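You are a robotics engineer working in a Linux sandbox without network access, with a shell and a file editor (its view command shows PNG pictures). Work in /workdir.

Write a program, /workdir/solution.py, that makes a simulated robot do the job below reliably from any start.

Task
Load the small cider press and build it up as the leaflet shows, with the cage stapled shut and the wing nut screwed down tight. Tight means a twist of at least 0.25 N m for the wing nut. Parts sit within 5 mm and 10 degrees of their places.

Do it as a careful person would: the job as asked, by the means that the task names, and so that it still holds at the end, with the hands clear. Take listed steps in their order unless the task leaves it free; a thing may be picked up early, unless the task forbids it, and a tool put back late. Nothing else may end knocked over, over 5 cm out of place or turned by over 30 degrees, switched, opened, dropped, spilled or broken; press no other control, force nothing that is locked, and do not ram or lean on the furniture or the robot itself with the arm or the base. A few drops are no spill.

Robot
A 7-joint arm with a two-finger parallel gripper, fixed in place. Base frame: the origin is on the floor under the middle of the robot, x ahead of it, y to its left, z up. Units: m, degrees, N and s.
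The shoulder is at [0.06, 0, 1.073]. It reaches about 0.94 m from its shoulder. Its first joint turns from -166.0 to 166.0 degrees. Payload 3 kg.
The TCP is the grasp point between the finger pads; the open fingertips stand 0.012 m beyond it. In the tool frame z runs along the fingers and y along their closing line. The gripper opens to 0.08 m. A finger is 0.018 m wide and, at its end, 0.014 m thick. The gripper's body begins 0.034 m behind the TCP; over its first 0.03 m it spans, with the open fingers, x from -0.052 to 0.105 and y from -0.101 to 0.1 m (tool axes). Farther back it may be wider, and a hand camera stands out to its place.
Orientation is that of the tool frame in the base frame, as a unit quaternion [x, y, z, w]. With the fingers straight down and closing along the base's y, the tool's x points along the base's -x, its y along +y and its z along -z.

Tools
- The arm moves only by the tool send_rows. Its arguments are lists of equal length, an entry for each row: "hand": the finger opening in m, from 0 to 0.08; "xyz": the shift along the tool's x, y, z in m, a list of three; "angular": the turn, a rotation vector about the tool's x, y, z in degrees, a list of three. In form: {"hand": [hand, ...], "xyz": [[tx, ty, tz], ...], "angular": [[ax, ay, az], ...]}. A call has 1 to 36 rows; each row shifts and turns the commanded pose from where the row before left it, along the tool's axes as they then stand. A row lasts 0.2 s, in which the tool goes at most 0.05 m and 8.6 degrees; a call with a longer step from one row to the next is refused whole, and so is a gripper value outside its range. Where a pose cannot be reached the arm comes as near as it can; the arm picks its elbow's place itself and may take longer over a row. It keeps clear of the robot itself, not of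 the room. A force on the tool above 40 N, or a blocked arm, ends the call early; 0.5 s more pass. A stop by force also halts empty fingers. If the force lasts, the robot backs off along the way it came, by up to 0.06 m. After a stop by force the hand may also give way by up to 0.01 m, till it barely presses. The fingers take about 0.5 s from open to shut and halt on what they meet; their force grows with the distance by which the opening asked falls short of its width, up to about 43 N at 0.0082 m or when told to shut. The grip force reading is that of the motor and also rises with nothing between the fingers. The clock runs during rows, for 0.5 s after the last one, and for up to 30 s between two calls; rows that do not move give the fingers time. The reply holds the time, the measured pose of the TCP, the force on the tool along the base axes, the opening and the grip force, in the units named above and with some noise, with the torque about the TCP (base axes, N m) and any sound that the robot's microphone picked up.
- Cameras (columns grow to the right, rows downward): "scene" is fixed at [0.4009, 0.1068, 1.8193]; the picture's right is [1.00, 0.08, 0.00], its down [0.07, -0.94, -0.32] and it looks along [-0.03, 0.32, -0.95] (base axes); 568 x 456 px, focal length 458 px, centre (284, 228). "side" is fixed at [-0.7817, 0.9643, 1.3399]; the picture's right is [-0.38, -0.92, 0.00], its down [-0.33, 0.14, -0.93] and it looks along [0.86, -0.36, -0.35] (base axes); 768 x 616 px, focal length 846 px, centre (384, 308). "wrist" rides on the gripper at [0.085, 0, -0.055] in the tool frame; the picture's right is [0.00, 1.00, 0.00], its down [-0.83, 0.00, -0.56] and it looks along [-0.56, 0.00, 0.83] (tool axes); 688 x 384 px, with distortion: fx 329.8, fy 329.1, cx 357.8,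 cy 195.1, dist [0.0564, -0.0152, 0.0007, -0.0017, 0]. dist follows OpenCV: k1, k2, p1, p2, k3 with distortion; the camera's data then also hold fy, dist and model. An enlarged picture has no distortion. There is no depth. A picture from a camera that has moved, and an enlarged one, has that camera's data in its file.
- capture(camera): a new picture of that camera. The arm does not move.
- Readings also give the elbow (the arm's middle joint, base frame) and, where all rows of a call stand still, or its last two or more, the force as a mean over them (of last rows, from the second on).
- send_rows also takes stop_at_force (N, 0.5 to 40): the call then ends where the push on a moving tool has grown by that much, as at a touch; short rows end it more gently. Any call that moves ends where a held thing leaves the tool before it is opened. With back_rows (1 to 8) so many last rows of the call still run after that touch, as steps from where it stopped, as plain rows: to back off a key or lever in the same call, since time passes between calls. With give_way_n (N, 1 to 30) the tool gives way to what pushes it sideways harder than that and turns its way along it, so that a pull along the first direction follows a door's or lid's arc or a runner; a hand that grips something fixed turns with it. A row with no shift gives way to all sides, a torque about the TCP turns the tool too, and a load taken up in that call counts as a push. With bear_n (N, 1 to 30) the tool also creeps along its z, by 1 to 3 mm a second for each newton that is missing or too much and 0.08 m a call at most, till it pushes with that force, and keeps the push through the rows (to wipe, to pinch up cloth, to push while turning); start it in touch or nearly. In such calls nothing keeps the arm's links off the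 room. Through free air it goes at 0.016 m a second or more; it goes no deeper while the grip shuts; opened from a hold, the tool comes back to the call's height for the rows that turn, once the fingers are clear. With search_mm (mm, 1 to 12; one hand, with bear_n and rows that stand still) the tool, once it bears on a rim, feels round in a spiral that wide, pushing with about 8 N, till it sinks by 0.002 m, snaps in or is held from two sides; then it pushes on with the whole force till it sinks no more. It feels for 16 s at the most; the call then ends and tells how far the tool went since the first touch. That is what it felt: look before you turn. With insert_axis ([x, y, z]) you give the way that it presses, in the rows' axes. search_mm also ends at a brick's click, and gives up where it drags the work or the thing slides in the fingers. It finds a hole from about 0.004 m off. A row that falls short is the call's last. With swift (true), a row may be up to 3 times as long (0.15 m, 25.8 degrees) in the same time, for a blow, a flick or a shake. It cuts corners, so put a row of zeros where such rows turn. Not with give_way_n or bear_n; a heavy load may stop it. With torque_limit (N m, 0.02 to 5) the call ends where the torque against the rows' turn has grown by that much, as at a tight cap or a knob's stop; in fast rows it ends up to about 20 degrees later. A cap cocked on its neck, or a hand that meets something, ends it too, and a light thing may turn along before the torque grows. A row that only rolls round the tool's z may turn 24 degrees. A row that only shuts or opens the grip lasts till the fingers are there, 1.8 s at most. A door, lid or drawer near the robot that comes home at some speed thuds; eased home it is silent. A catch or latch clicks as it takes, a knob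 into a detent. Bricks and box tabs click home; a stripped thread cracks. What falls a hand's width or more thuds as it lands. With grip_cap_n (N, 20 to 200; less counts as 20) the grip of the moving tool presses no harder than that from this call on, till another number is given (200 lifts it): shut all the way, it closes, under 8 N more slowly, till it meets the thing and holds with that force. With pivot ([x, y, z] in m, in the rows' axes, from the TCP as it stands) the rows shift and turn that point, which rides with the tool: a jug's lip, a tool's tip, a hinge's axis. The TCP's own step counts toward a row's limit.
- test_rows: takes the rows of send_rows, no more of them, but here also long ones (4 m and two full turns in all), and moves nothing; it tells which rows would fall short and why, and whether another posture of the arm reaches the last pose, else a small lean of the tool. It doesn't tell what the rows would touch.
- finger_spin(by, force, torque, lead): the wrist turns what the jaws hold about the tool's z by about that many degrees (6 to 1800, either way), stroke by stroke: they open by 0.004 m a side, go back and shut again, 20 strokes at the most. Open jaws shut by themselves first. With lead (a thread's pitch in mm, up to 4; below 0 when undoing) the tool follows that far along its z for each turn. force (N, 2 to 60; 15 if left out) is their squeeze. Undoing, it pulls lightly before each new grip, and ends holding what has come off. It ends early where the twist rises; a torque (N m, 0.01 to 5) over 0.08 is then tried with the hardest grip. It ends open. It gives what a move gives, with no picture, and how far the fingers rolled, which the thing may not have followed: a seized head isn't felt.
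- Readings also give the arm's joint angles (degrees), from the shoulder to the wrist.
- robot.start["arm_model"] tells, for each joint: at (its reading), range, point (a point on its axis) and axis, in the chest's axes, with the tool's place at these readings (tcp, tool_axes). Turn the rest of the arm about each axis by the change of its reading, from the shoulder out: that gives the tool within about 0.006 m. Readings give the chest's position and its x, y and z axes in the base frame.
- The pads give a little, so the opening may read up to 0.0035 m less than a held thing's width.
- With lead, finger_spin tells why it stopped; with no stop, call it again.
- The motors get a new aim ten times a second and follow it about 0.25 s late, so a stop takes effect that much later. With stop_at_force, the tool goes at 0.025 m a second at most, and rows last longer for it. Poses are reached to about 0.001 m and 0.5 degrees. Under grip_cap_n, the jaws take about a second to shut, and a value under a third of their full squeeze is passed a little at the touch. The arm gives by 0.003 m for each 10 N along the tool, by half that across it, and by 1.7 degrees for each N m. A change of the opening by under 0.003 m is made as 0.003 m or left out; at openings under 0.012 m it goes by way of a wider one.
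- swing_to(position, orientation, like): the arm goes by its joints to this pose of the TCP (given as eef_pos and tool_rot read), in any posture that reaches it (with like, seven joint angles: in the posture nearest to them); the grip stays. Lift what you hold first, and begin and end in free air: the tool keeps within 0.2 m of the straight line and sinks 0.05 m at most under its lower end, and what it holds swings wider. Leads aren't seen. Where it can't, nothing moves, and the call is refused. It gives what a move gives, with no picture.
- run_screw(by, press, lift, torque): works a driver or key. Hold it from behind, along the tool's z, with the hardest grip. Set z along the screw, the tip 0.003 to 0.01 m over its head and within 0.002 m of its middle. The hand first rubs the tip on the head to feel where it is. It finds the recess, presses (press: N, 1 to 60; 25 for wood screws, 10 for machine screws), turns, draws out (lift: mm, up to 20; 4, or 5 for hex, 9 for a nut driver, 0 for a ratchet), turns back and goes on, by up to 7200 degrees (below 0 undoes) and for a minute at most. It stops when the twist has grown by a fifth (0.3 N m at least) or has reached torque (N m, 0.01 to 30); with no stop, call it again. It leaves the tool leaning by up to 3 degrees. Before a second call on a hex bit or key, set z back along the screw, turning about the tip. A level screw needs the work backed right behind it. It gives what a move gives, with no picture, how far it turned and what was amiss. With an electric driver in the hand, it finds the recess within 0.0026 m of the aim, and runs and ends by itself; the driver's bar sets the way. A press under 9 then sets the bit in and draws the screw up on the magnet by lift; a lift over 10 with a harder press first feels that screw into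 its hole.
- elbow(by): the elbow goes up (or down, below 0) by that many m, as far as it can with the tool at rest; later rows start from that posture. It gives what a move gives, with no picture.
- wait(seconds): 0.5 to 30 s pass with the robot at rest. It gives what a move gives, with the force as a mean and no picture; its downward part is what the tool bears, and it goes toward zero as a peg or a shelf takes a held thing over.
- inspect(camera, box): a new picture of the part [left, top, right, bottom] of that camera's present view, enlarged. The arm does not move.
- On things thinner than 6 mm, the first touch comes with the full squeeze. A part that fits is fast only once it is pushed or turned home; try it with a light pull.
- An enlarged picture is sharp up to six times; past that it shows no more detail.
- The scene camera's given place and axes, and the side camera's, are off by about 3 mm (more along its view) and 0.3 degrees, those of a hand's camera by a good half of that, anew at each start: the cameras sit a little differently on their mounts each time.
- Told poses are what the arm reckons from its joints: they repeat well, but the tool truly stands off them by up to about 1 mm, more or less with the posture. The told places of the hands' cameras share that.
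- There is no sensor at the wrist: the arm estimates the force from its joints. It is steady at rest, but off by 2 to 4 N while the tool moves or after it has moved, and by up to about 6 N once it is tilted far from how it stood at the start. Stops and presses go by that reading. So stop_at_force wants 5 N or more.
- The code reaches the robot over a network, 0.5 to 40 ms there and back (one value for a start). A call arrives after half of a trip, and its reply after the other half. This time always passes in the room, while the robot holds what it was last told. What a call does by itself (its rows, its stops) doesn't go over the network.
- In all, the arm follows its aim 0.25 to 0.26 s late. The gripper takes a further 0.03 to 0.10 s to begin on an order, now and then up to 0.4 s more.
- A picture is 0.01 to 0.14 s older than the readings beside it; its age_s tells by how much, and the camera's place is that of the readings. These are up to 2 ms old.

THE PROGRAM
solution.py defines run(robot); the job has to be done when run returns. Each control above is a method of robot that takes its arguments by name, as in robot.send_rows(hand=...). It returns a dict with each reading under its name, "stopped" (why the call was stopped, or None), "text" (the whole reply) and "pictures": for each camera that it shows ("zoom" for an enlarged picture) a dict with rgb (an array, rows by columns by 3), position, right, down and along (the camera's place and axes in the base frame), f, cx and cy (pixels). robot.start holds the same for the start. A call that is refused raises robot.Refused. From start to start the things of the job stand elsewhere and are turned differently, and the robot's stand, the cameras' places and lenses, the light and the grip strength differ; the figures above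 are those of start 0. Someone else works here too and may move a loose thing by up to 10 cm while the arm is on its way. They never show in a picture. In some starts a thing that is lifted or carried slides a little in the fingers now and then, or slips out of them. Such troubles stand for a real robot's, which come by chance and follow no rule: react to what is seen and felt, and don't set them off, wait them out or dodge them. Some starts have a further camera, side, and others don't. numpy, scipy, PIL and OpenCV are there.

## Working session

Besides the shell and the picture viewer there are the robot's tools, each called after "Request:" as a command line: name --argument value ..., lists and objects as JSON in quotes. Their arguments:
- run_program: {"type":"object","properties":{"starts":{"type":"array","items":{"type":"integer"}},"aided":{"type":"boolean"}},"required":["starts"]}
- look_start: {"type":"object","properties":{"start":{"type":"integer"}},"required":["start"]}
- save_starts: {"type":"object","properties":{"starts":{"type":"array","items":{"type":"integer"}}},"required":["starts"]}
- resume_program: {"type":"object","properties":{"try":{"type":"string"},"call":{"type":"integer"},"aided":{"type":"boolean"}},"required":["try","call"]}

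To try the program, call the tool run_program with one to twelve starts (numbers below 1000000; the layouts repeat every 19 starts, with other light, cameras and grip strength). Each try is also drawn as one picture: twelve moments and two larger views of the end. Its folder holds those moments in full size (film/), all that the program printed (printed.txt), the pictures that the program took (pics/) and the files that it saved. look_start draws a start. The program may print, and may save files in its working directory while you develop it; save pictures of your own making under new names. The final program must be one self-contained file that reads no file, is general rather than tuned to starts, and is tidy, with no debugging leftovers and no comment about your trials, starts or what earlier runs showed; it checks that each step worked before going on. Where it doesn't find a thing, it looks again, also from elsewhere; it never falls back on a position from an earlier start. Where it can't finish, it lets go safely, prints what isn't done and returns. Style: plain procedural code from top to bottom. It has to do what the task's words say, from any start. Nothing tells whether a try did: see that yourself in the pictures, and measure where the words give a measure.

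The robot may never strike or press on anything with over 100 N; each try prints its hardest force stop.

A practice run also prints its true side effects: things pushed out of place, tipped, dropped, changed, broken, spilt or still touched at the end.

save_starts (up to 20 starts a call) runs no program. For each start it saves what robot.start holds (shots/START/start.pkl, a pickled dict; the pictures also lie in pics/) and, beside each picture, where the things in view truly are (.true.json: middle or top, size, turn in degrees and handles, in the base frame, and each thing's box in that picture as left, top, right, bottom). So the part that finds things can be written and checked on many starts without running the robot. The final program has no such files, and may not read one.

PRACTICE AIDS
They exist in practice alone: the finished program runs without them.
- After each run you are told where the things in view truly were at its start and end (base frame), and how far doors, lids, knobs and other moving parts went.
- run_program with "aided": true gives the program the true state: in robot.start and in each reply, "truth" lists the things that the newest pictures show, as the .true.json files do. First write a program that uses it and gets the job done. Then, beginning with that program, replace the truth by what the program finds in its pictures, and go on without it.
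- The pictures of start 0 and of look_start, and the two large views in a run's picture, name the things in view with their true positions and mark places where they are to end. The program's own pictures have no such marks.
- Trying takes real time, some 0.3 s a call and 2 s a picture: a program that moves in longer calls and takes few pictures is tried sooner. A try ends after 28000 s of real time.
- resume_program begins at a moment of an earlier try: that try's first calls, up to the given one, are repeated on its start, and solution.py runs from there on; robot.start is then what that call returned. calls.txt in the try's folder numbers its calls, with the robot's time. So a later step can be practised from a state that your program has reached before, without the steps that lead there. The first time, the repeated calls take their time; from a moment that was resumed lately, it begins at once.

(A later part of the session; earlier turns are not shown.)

Request:
run_program --starts '[3,4,15,2,5,8]'

```text
start 3: the program ran to its end; ended at 933 s after 523 calls; force stops 0; side effects: none; picture: runs/077_start3/film.png
truly, at the start (base frame, m): pulp bundle middle [0.399, 0.218, 0.771], turned -14.0 degrees; cage half middle [0.47, 0.591, 0.786], turned 173.0 degrees; cage staple middle [0.22, 0.505, 0.767], turned -32.0 degrees; half-moon board middle [0.355, 0.74, 0.758], turned -59.0 degrees; press block middle [0.116, 0.565, 0.75], turned 39.0 degrees; pulp bundle middle [0.607, 0.145, 0.771], turned -115.0 degrees; cage half middle [0.762, 0.279, 0.786], turned -123.0 degrees; cage staple middle [0.25, 0.552, 0.767], turned -32.0 degrees; half-moon board middle [0.627, 0.447, 0.758], turned -2.0 degrees; press block middle [0.57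, 0.274, 0.75], turned -169.0 degrees; pressure plate middle [0.795, 0.136, 0.75], turned 83.0 degrees; wing nut middle [0.66, 0.049, 0.755], turned -6.0 degrees; staple block middle [0.235, 0.529, 0.753], turned -32.0 degrees
truly, at the end (base frame, m): pulp bundle middle [0.481, 0.411, 0.815], turned -45.0 degrees; cage half middle [0.484, 0.413, 0.83], turned -45.0 degrees; cage staple middle [0.406, 0.441, 0.871], turned -47.0 degrees; half-moon board middle [0.482, 0.411, 0.864], turned -45.0 degrees; press block middle [0.446, 0.403, 0.888], turned -45.0 degrees; pulp bundle middle [0.438, 0.366, 0.815], turned 135.0 degrees; cage half middle [0.434, 0.363, 0.83], turned 135.0 degrees; cage staple middle [0.513, 0.335, 0.871], turned -46.0 degrees; half-moon board middle [0.437, 0.367, 0.864], turned 135.0 degrees; press block middle [0.474, 0.375, 0.888], turned -44.0 degrees; pressure plate middle [0.46, 0.388, 0.908], turned 78.0 degrees; wing nut middle [0.46, 0.389, 0.944], turned -18.0 degrees; staple block middle [0.235, 0.529, 0.753], turned -32.0 degrees; leaflet middle [0.752, 0.599, 0.873], turned -44.0 degrees
The press is built up and the wing nut is tight.

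start 4: the program ran to its end; ended at 573 s after 366 calls; force stops 0; side effects: none; picture: runs/077_start4/film.png
truly, at the start (base frame, m): pulp bundle middle [0.036, 0.595, 0.771], turned 132.0 degrees; cage half middle [0.337, 0.651, 0.786], turned 148.0 degrees; cage staple middle [0.163, 0.577, 0.767], turned -25.0 degrees; half-moon board middle [0.449, 0.558, 0.758], turned 62.0 degrees; press block middle [0.209, 0.454, 0.75], turned -78.0 degrees; pulp bundle middle [0.328, 0.292, 0.771], turned 115.0 degrees; cage half middle [0.596, 0.353, 0.786], turned 127.0 degrees; cage staple middle [0.187, 0.628, 0.767], turned -25.0 degrees; half-moon board middle [0.639, 0.017, 0.758], turned -154.0 degrees; press block middle [0.481, 0.167, 0.75], turned 177.0 degrees; pressure plate middle [0.748, 0.075, 0.75], turned 44.0 degrees; wing nut middle [0.713, 0.234, 0.755], turned 108.0 degrees
truly, at the end (base frame, m): pulp bundle middle [0.403, 0.403, 0.815], turned 135.0 degrees; cage half middle [0.399, 0.4, 0.83], turned 135.0 degrees; cage staple middle [0.37, 0.479, 0.871], turned -41.0 degrees; half-moon board middle [0.447, 0.448, 0.864], turned -45.0 degrees; press block middle [0.41, 0.438, 0.888], turned -47.0 degrees; pulp bundle middle [0.447, 0.448, 0.815], turned -45.0 degrees; cage half middle [0.448, 0.45, 0.83], turned -45.0 degrees; cage staple middle [0.477, 0.371, 0.871], turned -42.0 degrees; half-moon board middle [0.4, 0.403, 0.864], turned 134.0 degrees; press block middle [0.438, 0.412, 0.888], turned -46.0 degrees; pressure plate middle [0.424, 0.424, 0.908], turned 62.0 degrees; wing nut middle [0.424, 0.424, 0.944], turned 135.0 degrees; leaflet middle [0.624, 0.7, 0.873], turned -44.0 degrees; staple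 block middle [0.175, 0.602, 0.753], turned -25.0 degrees
The press is built up and the wing nut is tight.

start 15: the program ran to its end; ended at 927 s after 601 calls; force stops 0; side effects: none; picture: runs/077_start15/film.png
truly, at the start (base frame, m): pulp bundle middle [0.165, 0.557, 0.771], turned 38.0 degrees; cage half middle [0.336, 0.6, 0.786], turned -140.0 degrees; cage staple middle [0.14, 0.67, 0.767], turned -15.0 degrees; half-moon board middle [0.401, 0.528, 0.758], turned -139.0 degrees; press block middle [0.012, 0.635, 0.75], turned -66.0 degrees; pulp bundle middle [0.43, 0.219, 0.771], turned 100.0 degrees; cage half middle [0.547, 0.362, 0.786], turned 61.0 degrees; cage staple middle [0.154, 0.724, 0.767], turned -15.0 degrees; half-moon board middle [0.568, 0.17, 0.758], turned 52.0 degrees; press block middle [0.63, 0.05, 0.75], turned 25.0 degrees; pressure plate middle [0.808, 0.202, 0.75], turned 64.0 degrees; wing nut middle [0.682, 0.21, 0.755], turned 163.0 degrees
truly, at the end (base frame, m): pulp bundle middle [0.411, 0.41, 0.815], turned -45.0 degrees; cage half middle [0.364, 0.363, 0.83], turned 136.0 degrees; cage staple middle [0.443, 0.335, 0.871], turned 131.0 degrees; half-moon board middle [0.366, 0.366, 0.864], turned 135.0 degrees; press block middle [0.404, 0.377, 0.888], turned -45.0 degrees; pulp bundle middle [0.368, 0.367, 0.815], turned 136.0 degrees; cage half middle [0.415, 0.413, 0.83], turned -46.0 degrees; cage staple middle [0.295, 0.576, 0.745], turned 38.0 degrees; half-moon board middle [0.411, 0.411, 0.864], turned -46.0 degrees; press block middle [0.375, 0.403, 0.888], turned 134.0 degrees; pressure plate middle [0.39, 0.39, 0.908], turned 79.0 degrees; wing nut middle [0.389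, 0.389, 0.944], turned 165.0 degrees; leaflet middle [0.601, 0.676, 0.873], turned -41.0 degrees
The press is built up and the wing nut is tight.

start 2: the program ran to its end; ended at 1450 s after 831 calls; force stops 0; side effects: none; picture: runs/077_start2/film.png
truly, at the start (base frame, m): pulp bundle middle [0.92, 0.022, 0.771], turned -30.0 degrees; cage half middle [0.729, -0.381, 0.786], turned -39.0 degrees; cage staple middle [0.847, -0.078, 0.767], turned -136.0 degrees; half-moon board middle [0.691, -0.155, 0.758], turned -2.0 degrees; press block middle [0.755, -0.026, 0.75], turned 40.0 degrees; pulp bundle middle [0.338, -0.57, 0.771], turned 134.0 degrees; cage half middle [0.565, -0.533, 0.786], turned -31.0 degrees; cage staple middle [0.886, -0.118, 0.767], turned -136.0 degrees; half-moon board middle [0.414, -0.446, 0.758], turned -4.0 degrees; press block middle [0.428, -0.205, 0.75], turned 117.0 degrees; pressure plate middle [0.207, -0.603, 0.75], turned 154.0 degrees; wing nut middle [0.395, -0.317, 0.755], turned -174.0 degrees
truly, at the end (base frame, m): pulp bundle middle [0.588, -0.375, 0.815], turned 44.0 degrees; cage half middle [0.592, -0.378, 0.83], turned -133.0 degrees; cage staple middle [0.514, -0.408, 0.871], turned -137.0 degrees; half-moon board middle [0.544, -0.33, 0.864], turned 45.0 degrees; press block middle [0.554, -0.366, 0.888], turned 46.0 degrees; pulp bundle middle [0.545, -0.333, 0.815], turned 45.0 degrees; cage half middle [0.542, -0.329, 0.83], turned 46.0 degrees; cage staple middle [0.62, -0.299, 0.871], turned 44.0 degrees; half-moon board middle [0.59, -0.374, 0.864], turned -135.0 degrees; press block middle [0.581, -0.339, 0.888], turned -135.0 degrees; pressure plate middle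 [0.567, -0.353, 0.908], turned 180.0 degrees; wing nut middle [0.566, -0.354, 0.944], turned -165.0 degrees; leaflet middle [0.79, -0.642, 0.873], turned -134.0 degrees
The press is built up and the wing nut is tight.

start 5: the program ran to its end; ended at 911 s after 192 calls; force stops 0; side effects: none; picture: runs/077_start5/film.png
truly, at the start (base frame, m): pulp bundle middle [0.146, 0.365, 0.771], turned 172.0 degrees; cage half middle [0.075, 0.587, 0.786], turned 30.0 degrees; cage staple middle [-0.133, 0.478, 0.767], turned 2.0 degrees; half-moon board middle [0.252, 0.677, 0.758], turned 32.0 degrees; press block middle [0.021, 0.447, 0.75], turned -140.0 degrees; pulp bundle middle [0.61, 0.338, 0.771], turned 4.0 degrees; cage half middle [0.421, 0.592, 0.786], turned 17.0 degrees; cage staple middle [-0.135, 0.534, 0.767], turned 2.0 degrees; half-moon board middle [0.479, 0.479, 0.758], turned 164.0 degrees; press block middle [0.408, 0.359, 0.75], turned 18.0 degrees; pressure plate middle [0.676, 0.618, 0.75], turned 118.0 degrees; wing nut middle [0.608, 0.471, 0.755], turned -45.0 degrees
truly, at the end (base frame, m): pulp bundle middle [0.25, 0.467, 0.815], turned 179.0 degrees; cage half middle [0.134, 0.717, 0.771], turned 35.0 degrees; cage staple middle [-0.133, 0.478, 0.767], turned 2.0 degrees; half-moon board middle [0.253, 0.677, 0.758], turned 32.0 degrees; press block middle [0.021, 0.447, 0.75], turned -140.0 degrees; pulp bundle middle [0.251, 0.535, 0.815], turned 3.0 degrees; cage half middle [0.421, 0.592, 0.786], turned 17.0 degrees; cage staple middle [-0.135, 0.534, 0.767], turned 2.0 degrees; half-moon board middle [0.479, 0.479, 0.758], turned 164.0 degrees; press block middle [0.408, 0.359, 0.75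], turned 18.0 degrees; pressure plate middle [0.676, 0.618, 0.75], turned 118.0 degrees; wing nut middle [0.608, 0.471, 0.755], turned -45.0 degrees; staple block middle [-0.134, 0.506, 0.753], turned 2.0 degrees
Not done: a cage is not to be found. Still to be fitted: cage, staple, board, block, plate, nut.

start 8: the program ran to its end; ended at 1083 s after 597 calls; force stops 0; side effects: none; picture: runs/077_start8/film.png
truly, at the start (base frame, m): pulp bundle middle [0.629, 0.229, 0.771], turned -38.0 degrees; cage half middle [0.852, 0.171, 0.786], turned 34.0 degrees; cage staple middle [0.74, 0.297, 0.767], turned -65.0 degrees; half-moon board middle [0.856, -0.005, 0.758], turned 39.0 degrees; press block middle [0.778, 0.439, 0.75], turned -146.0 degrees; pulp bundle middle [0.547, 0.037, 0.771], turned 107.0 degrees; cage half middle [0.713, -0.401, 0.786], turned -84.0 degrees; cage staple middle [0.791, 0.321, 0.767], turned -65.0 degrees; half-moon board middle [0.919, -0.215, 0.758], turned -171.0 degrees; press block middle [0.671, -0.149, 0.75], turned -84.0 degrees; pressure plate middle [0.565, -0.218, 0.75], turned 153.0 degrees; wing nut middle [0.562, -0.423, 0.755], turned 52.0 degrees
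truly, at the end (base frame, m): pulp bundle middle [0.732, 0.0, 0.815], turned -90.0 degrees; cage half middle [0.667, 0.003, 0.83], turned 90.0 degrees; cage staple middle [0.702, 0.078, 0.871], turned -92.0 degrees; half-moon board middle [0.67, 0.001, 0.864], turned 90.0 degrees; press block middle [0.702, 0.02, 0.888], turned -91.0 degrees; pulp bundle middle [0.669, 0.001, 0.815], turned 89.0 degrees; cage half middle [0.736, 0.0, 0.83], turned -90.0 degrees; cage staple middle [0.701, -0.074, 0.871], turned -91.0 degrees; half-moon board middle [0.734, 0.0, 0.864], turned -90.0 degrees; press block middle [0.703, -0.018, 0.888], turned -90.0 degrees; pressure plate middle [0.701, 0.0, 0.908], turned -140.0 degrees; wing nut middle [0.7, 0.0, 0.944], turned 88.0 degrees; leaflet middle [1.058, 0.059, 0.873], turned -91.0 degrees; staple block middle [0.766, 0.309, 0.753], turned -65.0 degrees
The press is built up and the wing nut is tight.
```

```bash
cd /workdir && sed -n '/LAB drop staple/,/== pick board/p' runs/077_start15/log.txt | grep -v "  \. " | grep -E "staple|==" | cut -c1-110 | head -40; echo; sed -n '/LAB drop/,$p' runs/077_start5/log.txt | grep -v "  \. " | grep -v "found v[0-9]* \[\]" | grep -E "cage|==" | cut -c1-100 | head -30
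```

```text
[179 361s] LAB drop staple row 22 of 28 from press 129 height 143
[182 364s] == look round ['staple'] t 291.2
[187 369s] refit v39 staple 0 [0. 0. 0.] [-0. -0.  0.]
[187 370s] found v39 [('staple', [0.546, 0.406, 0.745], 137, None)]
[187 371s] == pick staple [0.546, 0.406, 0.745] at [-10.  -0.  15.] lean 24 skew (0, 0) cost 2.3 aside [0. 0. 
[190 375s] refit v40 staple 0.93 [-0.   0.6  0.4] [ 0.2 -0.   0. ]
[192 378s] refit v41 staple 0.92 [-0.  -0.2 -0. ] [-0.1 -0.  -0. ]
[198 389s] == look round ['staple'] t 313.7
[203 395s] refit v43 staple 0 [0. 0. 0.] [-0. -0.  0.]
[203 396s] found v43 [('staple', [0.545, 0.354, 0.762], 71, None)]
[205 399s] refit v44 staple 0.77 [ 6.8 -7.8  0. ] [ 0.  -0.  -3.3]
[205 400s] refit v44 staple 0.77 [ 0. -0. -0.] [ 0.  -0.  -0.1]
[205 401s] == pick staple [0.555, 0.358, 0.762] at [ 0.  0. 16.] lean 45 skew (0, 0) cost 1.0 aside [0. 0. 0.]
[208 406s] refit v45 staple 0.71 [ 1.6  5.3 -0. ] [-0.  -0.   3.8]
[210 410s] refit v46 staple 0.61 [ 0.5  1.  -0. ] [ 0.  -0.  -1.7]
[243 463s] refit v53 staple 0.89 [-0.   1.1 -0. ] [0.  0.  1.1]
[243 463s] PRINT staple True [ 0.4  1.8 -0. ] 0.8
[243 463s] == pick staple [0.14, 0.669, 0.767] at [ 0.  0. 16.] lean 0 skew (0, 0) cost 0.4 aside [0. 0. 0.] t
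[246 469s] refit v54 staple 0.83 [-0.6 -0.   0. ] [-0. -0.  0.]
[248 471s] refit v55 staple 0.9 [ 0.2 -0.2 -0. ] [-0.  -0.   0.5]
[255 482s] LAB drop staple row 5 of 29 from press 260 height 74
[258 485s] == look round ['staple'] t 392.1
[264 490s] refit v57 staple 0.5 [4.  8.6 0. ] [-0.  -0.   0.6]
[264 490s] refit v57 staple 0 [0. 0. 0.] [-0. -0.  0.]
[264 491s] found v57 [('staple', [0.251, 0.597, 0.745], -9, None)]
[264 492s] == pick staple [0.251, 0.597, 0.745] at [-10.  -0.  15.] lean 31 skew (0, 0) cost 2.7 aside [0. 0. 
[267 495s] refit v58 staple 0.94 [-0.  -0.1  0.4] [-0.3 -0.  -0. ]
[269 498s] refit v59 staple 0.95 [-0.   0.2 -0.2] [ 0. -0. -0.]
[276 511s] LAB drop staple row 8 of 25 from press 163 height 109
[279 513s] == look round ['staple'] t 417.6
[282 516s] refit v61 staple 0 [0. 0. 0.] [-0. -0.  0.]
[282 516s] refit v61 staple 0 [0. 0. 0.] [-0. -0.  0.]
[282 517s] found v61 [('staple', [0.448, 0.522, 0.745], 70, None)]
[282 521s] == slide staple [0.448, 0.522, 0.745] t 420.0
[292 547s] == look round ['staple'] t 446.3
[299 555s] refit v62 staple 0 [0. 0. 0.] [-0. -0.  0.]
[299 555s] refit v62 staple 0 [0. 0. 0.] [-0. -0.  0.]
[299 555s] found v62 [('staple', [0.494, 0.522, 0.745], -25, None)]
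[299 555s] == pick staple [0.494, 0.522, 0.745] at [-10.  -0.  15.] lean 24 skew (0, 0) cost 3.8 aside [0. 0. 
[302 561s] refit v63 staple 0.9 [-0.   0.5  0.5] [-0.2 -0.   0. ]

[83 157s] LAB drop cage row 5 of 14 from press 183 height 72
[86 160s] == look round ['cage'] t 127.8
[162 1160s] found v38 [('cage', [0.164, 0.685, 0.786], 0, None)]
[168 1187s] refit v39 cage 0 [0. 0. 0.] [-0. -0. -0.]
[168 1188s] refit v39 cage 0 [0. 0. 0.] [-0. -0. -0.]
[172 1196s] refit v40 cage 0 [0. 0. 0.] [-0. -0. -0.]
[172 1197s] refit v40 cage 0 [0. 0. 0.] [-0. -0. -0.]
RuntimeError: a cage is not to be found
[190 1688s] PRINT Not done: a cage is not to be found. Still to be fitted: cage, staple, board, bloc
```

```bash
cd /workdir && cat mk.sh && wc -l src/*.py && sed -n '/^\[302 /,/== pick board/p' runs/077_start15/log.txt | cut -c1-220 | head -150
```

```text
#!/bin/sh
# mk.sh [extra dev files]: solution.py = src + trace + extras ; mk.sh final: src only
cd /workdir
if [ "$1" = final ]; then cat src/*.py > solution.py; else cat src/*.py dev/trace.py "$@" > solution.py; fi
python3 -m py_compile solution.py && wc -l solution.py
    19 src/a_head.py
   249 src/b_shapes.py
   374 src/c_arm.py
   219 src/d_vision.py
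   212 src/e_find.py
   497 src/f_plan.py
   303 src/g_look.py
   299 src/h_handle.py
   107 src/i_run.py
  2279 total
[302 561s] refit v63 staple 0.9 [-0.   0.5  0.5] [-0.2 -0.   0. ]
[303 563s]   . 10 rows err [-0.3 -0.4 -0.1] 0.2 z 43.2 F [-0.6 -2.5  1.6] M [ 0.41 -0.08 -0.01] w 0.0419 q [52 65 -2 55 -2 83 -8]
[304 564s] refit v64 staple 0.9 [-0.  -0.2  0.1] [-0.2 -0.  -0. ]
[305 565s]   . 6 rows err [-0.3 -0.1 -0.6] 0.0 z 14.7 F [-1.1 -2.1  1. ] M [ 0.32 -0.12  0.09] w 0.0419 q [52 69 -1 53 -3 82 -9]
[306 566s]   . 2 rows err [-0.2 -0.4  0.6] 0.0 z 15.9 F [-1.1 -2.2  0.7] M [ 0.27 -0.1   0.  ] w 0.0419 q [52 69 -1 53 -3 82 -9]
[307 566s]   . 2 rows err [ 0.3  0.5 -0.4] 0.0 z 14.9 F [-1.4 -1.8  0.5] M [ 0.23 -0.1   0.06] w 0.0419 q [52 69 -1 52 -3 82 -9]
[308 567s]   . 1 rows err [ 0.3  0.5 -0.4] 0.0 z 14.9 F [-1.37 -1.94  0.59] M [ 0.24 -0.11  0.06] w 0.0274 q [52 69 -1 52 -3 82 -9]
[309 570s]   . 7 rows err [ 0.2  0.1 -0.5] 0.0 z 47.8 F [-0.7 -2.8 -0.3] M [ 0.33 -0.03 -0.14] w 0.0274 q [52 65 -1 55 -3 84 -9]
[310 571s] hold v65 True [-0.1 -0.4 -0.1] [0.1 1.9 0.2] 0.93 w 0.0274
[311 579s]   . 20 rows err [-0.6  0.5  0.3] 0.1 z 174.7 F [-0.6 -0.7  2.4] M [ 0.1   0.06 -0.05] w 0.0274 q [  -9   29   32  120   48   75 -141]
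[314 582s]   . elbow [  -9   29   32  120   48   75 -141] [  18   26    3  119   57   84 -147] [1.  0.2 0.1] [0.  0.1 0.2]
[315 583s] hold v66 True [ 0.  -0.2  0.1] [-0.5 -1.4 -0. ] 0.92 w 0.0274
[315 584s] press v66 ['[ 0.4  0.1 -0. ] [-0.  0.  0.]', '[-0.3  0.1 -0. ] [ 0.  -0.   0.3]', '[ 0.4  0.3 -0. ] [-0.   0.  -0.1]']
[316 585s]   . 3 rows err [-0.1  0.4 -0.7] 0.2 z 167.7 F [-2.1  0.2  2.2] M [ 0.04 -0.02  0.09] w 0.0274 q [  18   25    3  119   58   82 -148]
[317 587s]   . 2 rows err [ 0.5 -0.1  0.4] 0.2 z 168.8 F [-1.8 -0.4  2.1] M [ 0.08  0.04 -0.01] w 0.0274 q [  18   25    3  119   57   83 -148]
[318 588s]   . 2 rows err [-0.2 -0.5 -0.1] 0.6 z 168.3 F [-1.5 -0.6  2.7] M [0.03 0.02 0.1 ] w 0.0274 q [  18   25    3  120   57   82 -147]
[319 592s]   ! send_rows {'stop_at_force': 8} ['stopped in row 11: the force on the tool changed by as much as was asked']
[319 592s]   . 11 rows err [-0.1  0.   4.2] 0.5 z 145.6 F [-0.7 -1.8  4.4] M [-0.1  -0.02  0.08] w 0.0274 q [  18   28    3  119   57   81 -149]
[320 593s]   . 1 rows err [0. 0. 0.] 0.0 z 145.6 F [-0.7  -1.4   4.14] M [-0.12 -0.01  0.1 ] w 0.0314 q [  18   28    3  119   57   81 -149]
[321 594s]   . 1 rows err [0. 0. 0.] 0.0 z 145.6 F [-0.75 -1.38  4.09] M [-0.12 -0.01  0.1 ] w 0.0314 q [  18   28    3  119   57   81 -149]
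[322 595s]   . 5 rows err [-0.4 -0.2 -0.2] 0.1 z 170.4 F [-2.   0.2  5. ] M [-0.2  -0.08  0.01] w 0.0314 q [  18   25    3  120   57   82 -147]
[323 596s]   . 3 rows err [-0.3 -0.5 -0.1] 0.1 z 215.5 F [-1.6 -0.9  2.3] M [-0.01  0.04 -0.14] w 0.0314 q [  17   20    4  120   56   85 -143]
[324 597s] press v67 ['[-0.3 -0.4  0. ] [ 0. -0. -0.]']
[324 597s] refit v67 staple 0.89 [1.3 0.5 0. ] [ 0.  -0.  -0.8]
[324 597s] PRINT staple True [1.8 1.2 0. ] -1.2
[324 604s] == pick board [0.568, 0.169, 0.758] at [19. 25. 32.] lean 17 skew (0, 0) cost 1.5 aside [0. 0. 0.] t 487.3
```

```bash
cd /workdir && cat src/i_run.py
```

```text
# ---------------------------------------------------------------- the job

def shift_part(w, pick, spot=None):
    """Pick a part up and put it into the press, or at a spot on the bench if one is given or the press won't take it."""
    thing, origin = pick['thing'], shift(*pick['aside']) @ pick['thing']['pose']
    if not pick_up(w, pick) or (spot is None and put_in_press(w)):
        return
    thing['moves'] = thing.get('moves', 0) + 1
    if spot is not None and put_on_bench(w, spot):
        return
    spot = spot_on_bench(w, thing, present_grasp(w)) if on_bench(w, thing) or thing['kind'] != 'staple' else None
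    require(put_on_bench(w, origin if spot is None else spot), f"a {thing['kind']} cannot be set down")


def move_aside(w, thing, most=np.inf):
    """Move a part to where it is better taken from, if there is a pick that costs no more than most. Returns whether there is."""
    for _ in range(4):
        pick = best_pick(w, thing, 1.5)
        if not pick or pick['cost'] > most:
            break
        spot = spot_on_bench(w, thing, pick['grasp'])
        if spot is not None:
            shift_part(w, pick, spot)
            return True
        pick['grasp']['cost'] += 2
    return False


def free_part(w, thing):
    """Bring a part that cannot go straight into the press into the open, or else its neighbours away from it. Returns whether there is a way."""
    distances = [(np.linalg.norm(middle_of(other) - middle_of(thing)), other) for other in loose(w) if other is not thing and on_bench(w, other)]
    near = [other for distance, other in sorted(distances, key=lambda d: d[0]) if distance < 0.16 and other.get('moves', 0) < 2]
    return move_aside(w, thing) or slide_out(w, thing) or any(move_aside(w, other) for other in near)


def next_step(w, kind):
    """Do one thing towards putting a part of this kind into the press. One that has fallen goes first, as it may be in the way."""
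    for thing in loose(w, ORDER[3:]) if kind in ORDER[:2] else []:
        near = np.linalg.norm((middle_of(thing) - w['press']['pose'][:3, 3])[:2]) < 0.33
        if near and not best_pick(built_up_to(w, thing['kind']), thing, 8) and move_aside(w, thing):
            return
    things, places = [thing for thing in loose(w, [kind]) if thing.get('fell')] or loose(w, [kind]), free_places(w, kind)
    if kind == 'nut' and np.linalg.norm(middle_of(things[0]) - apply(places[0], SHAPES['nut']['middle'])) < 0.012:
        screw_down(w, things[0])
        return
    pick = plan_direct(w, things, places, TIPS if kind == 'staple' else TIPS[:1])
    if pick and kind != 'staple' and pick['cost'] > 3 and not pick['thing'].get('moves'):
        needless = pick['cost'] - min([cost for cost, _ in best_placings(w, pick['thing'], places)], default=np.inf)
        if needless > 2.5 and move_aside(w, pick['thing'], needless - 2):
            return
    if pick:
        shift_part(w, pick)
    else:
        things.sort(key=lambda thing: thing.get('moves', 0))
        if not any(free_part(w, thing) for thing in things if kind != 'staple' or fallen(thing) or thing.get('fell')):
            w['doubts'] += 1
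            require(w['doubts'] < 4, f'no {kind} can be reached')
            for thing in things:
                thing['lost'] = True


def build(w):
    for kind in ORDER:
        for _ in range(30):
            if missing_kinds(w) or any(thing.get('lost') for thing in w['things']):
                look_round(w)
            if not free_places(w, kind):
                break
            require(kind not in missing_kinds(w), f'a {kind} is not to be found')
            next_step(w, kind)
        require(not free_places(w, kind), f'a {kind} is not in its place')


def new_world(robot):
    start = robot.start
    w = dict(robot=robot, chain=arm_chain(start), lens=start['pictures'], things=[], grasps={}, tried=[], held=None, opening=0.08,
             doubts=0, dropped=False, mount_error=dict(scene=np.eye(4), wrist=np.eye(4)))
    read_arm(w, start)
    w.update(aim=w['tool'], mount=inverse(w['tool']) @ camera_pose(start['pictures']['wrist']))
    return w


def stand_clear(w):
    """Set down what the hand may still hold, and take the hand up."""
    if holding(w):
        spot = spot_on_bench(w, w['held'], present_grasp(w))
        if spot is None or not put_on_bench(w, spot):
            move(w, [raised(w['aim'], BENCH - w['aim'][2, 3])], 0.005, stop_at_force=8)
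            if holding(w):
                let_go(w)
    elif w['opening'] == 0:
        set_fingers(w, release_opening(w['width']))
    rise(w, max(0.01, BENCH + 0.3 - w['aim'][2, 3]))


def run(robot):
    w = new_world(robot)
    try:
        survey(w)
        build(w)
        print('The press is built up and the wing nut is tight.')
    except Exception as trouble:  # whatever ends the job, the hand is left empty and clear
        left = [kind for kind in ORDER if sum(thing['kind'] == kind and bool(thing.get('placed')) for thing in w['things']) < COUNTS[kind]]
        print(f"Not done: {trouble}. Still to be fitted: {', '.join(left)}.")
    stand_clear(w)
```

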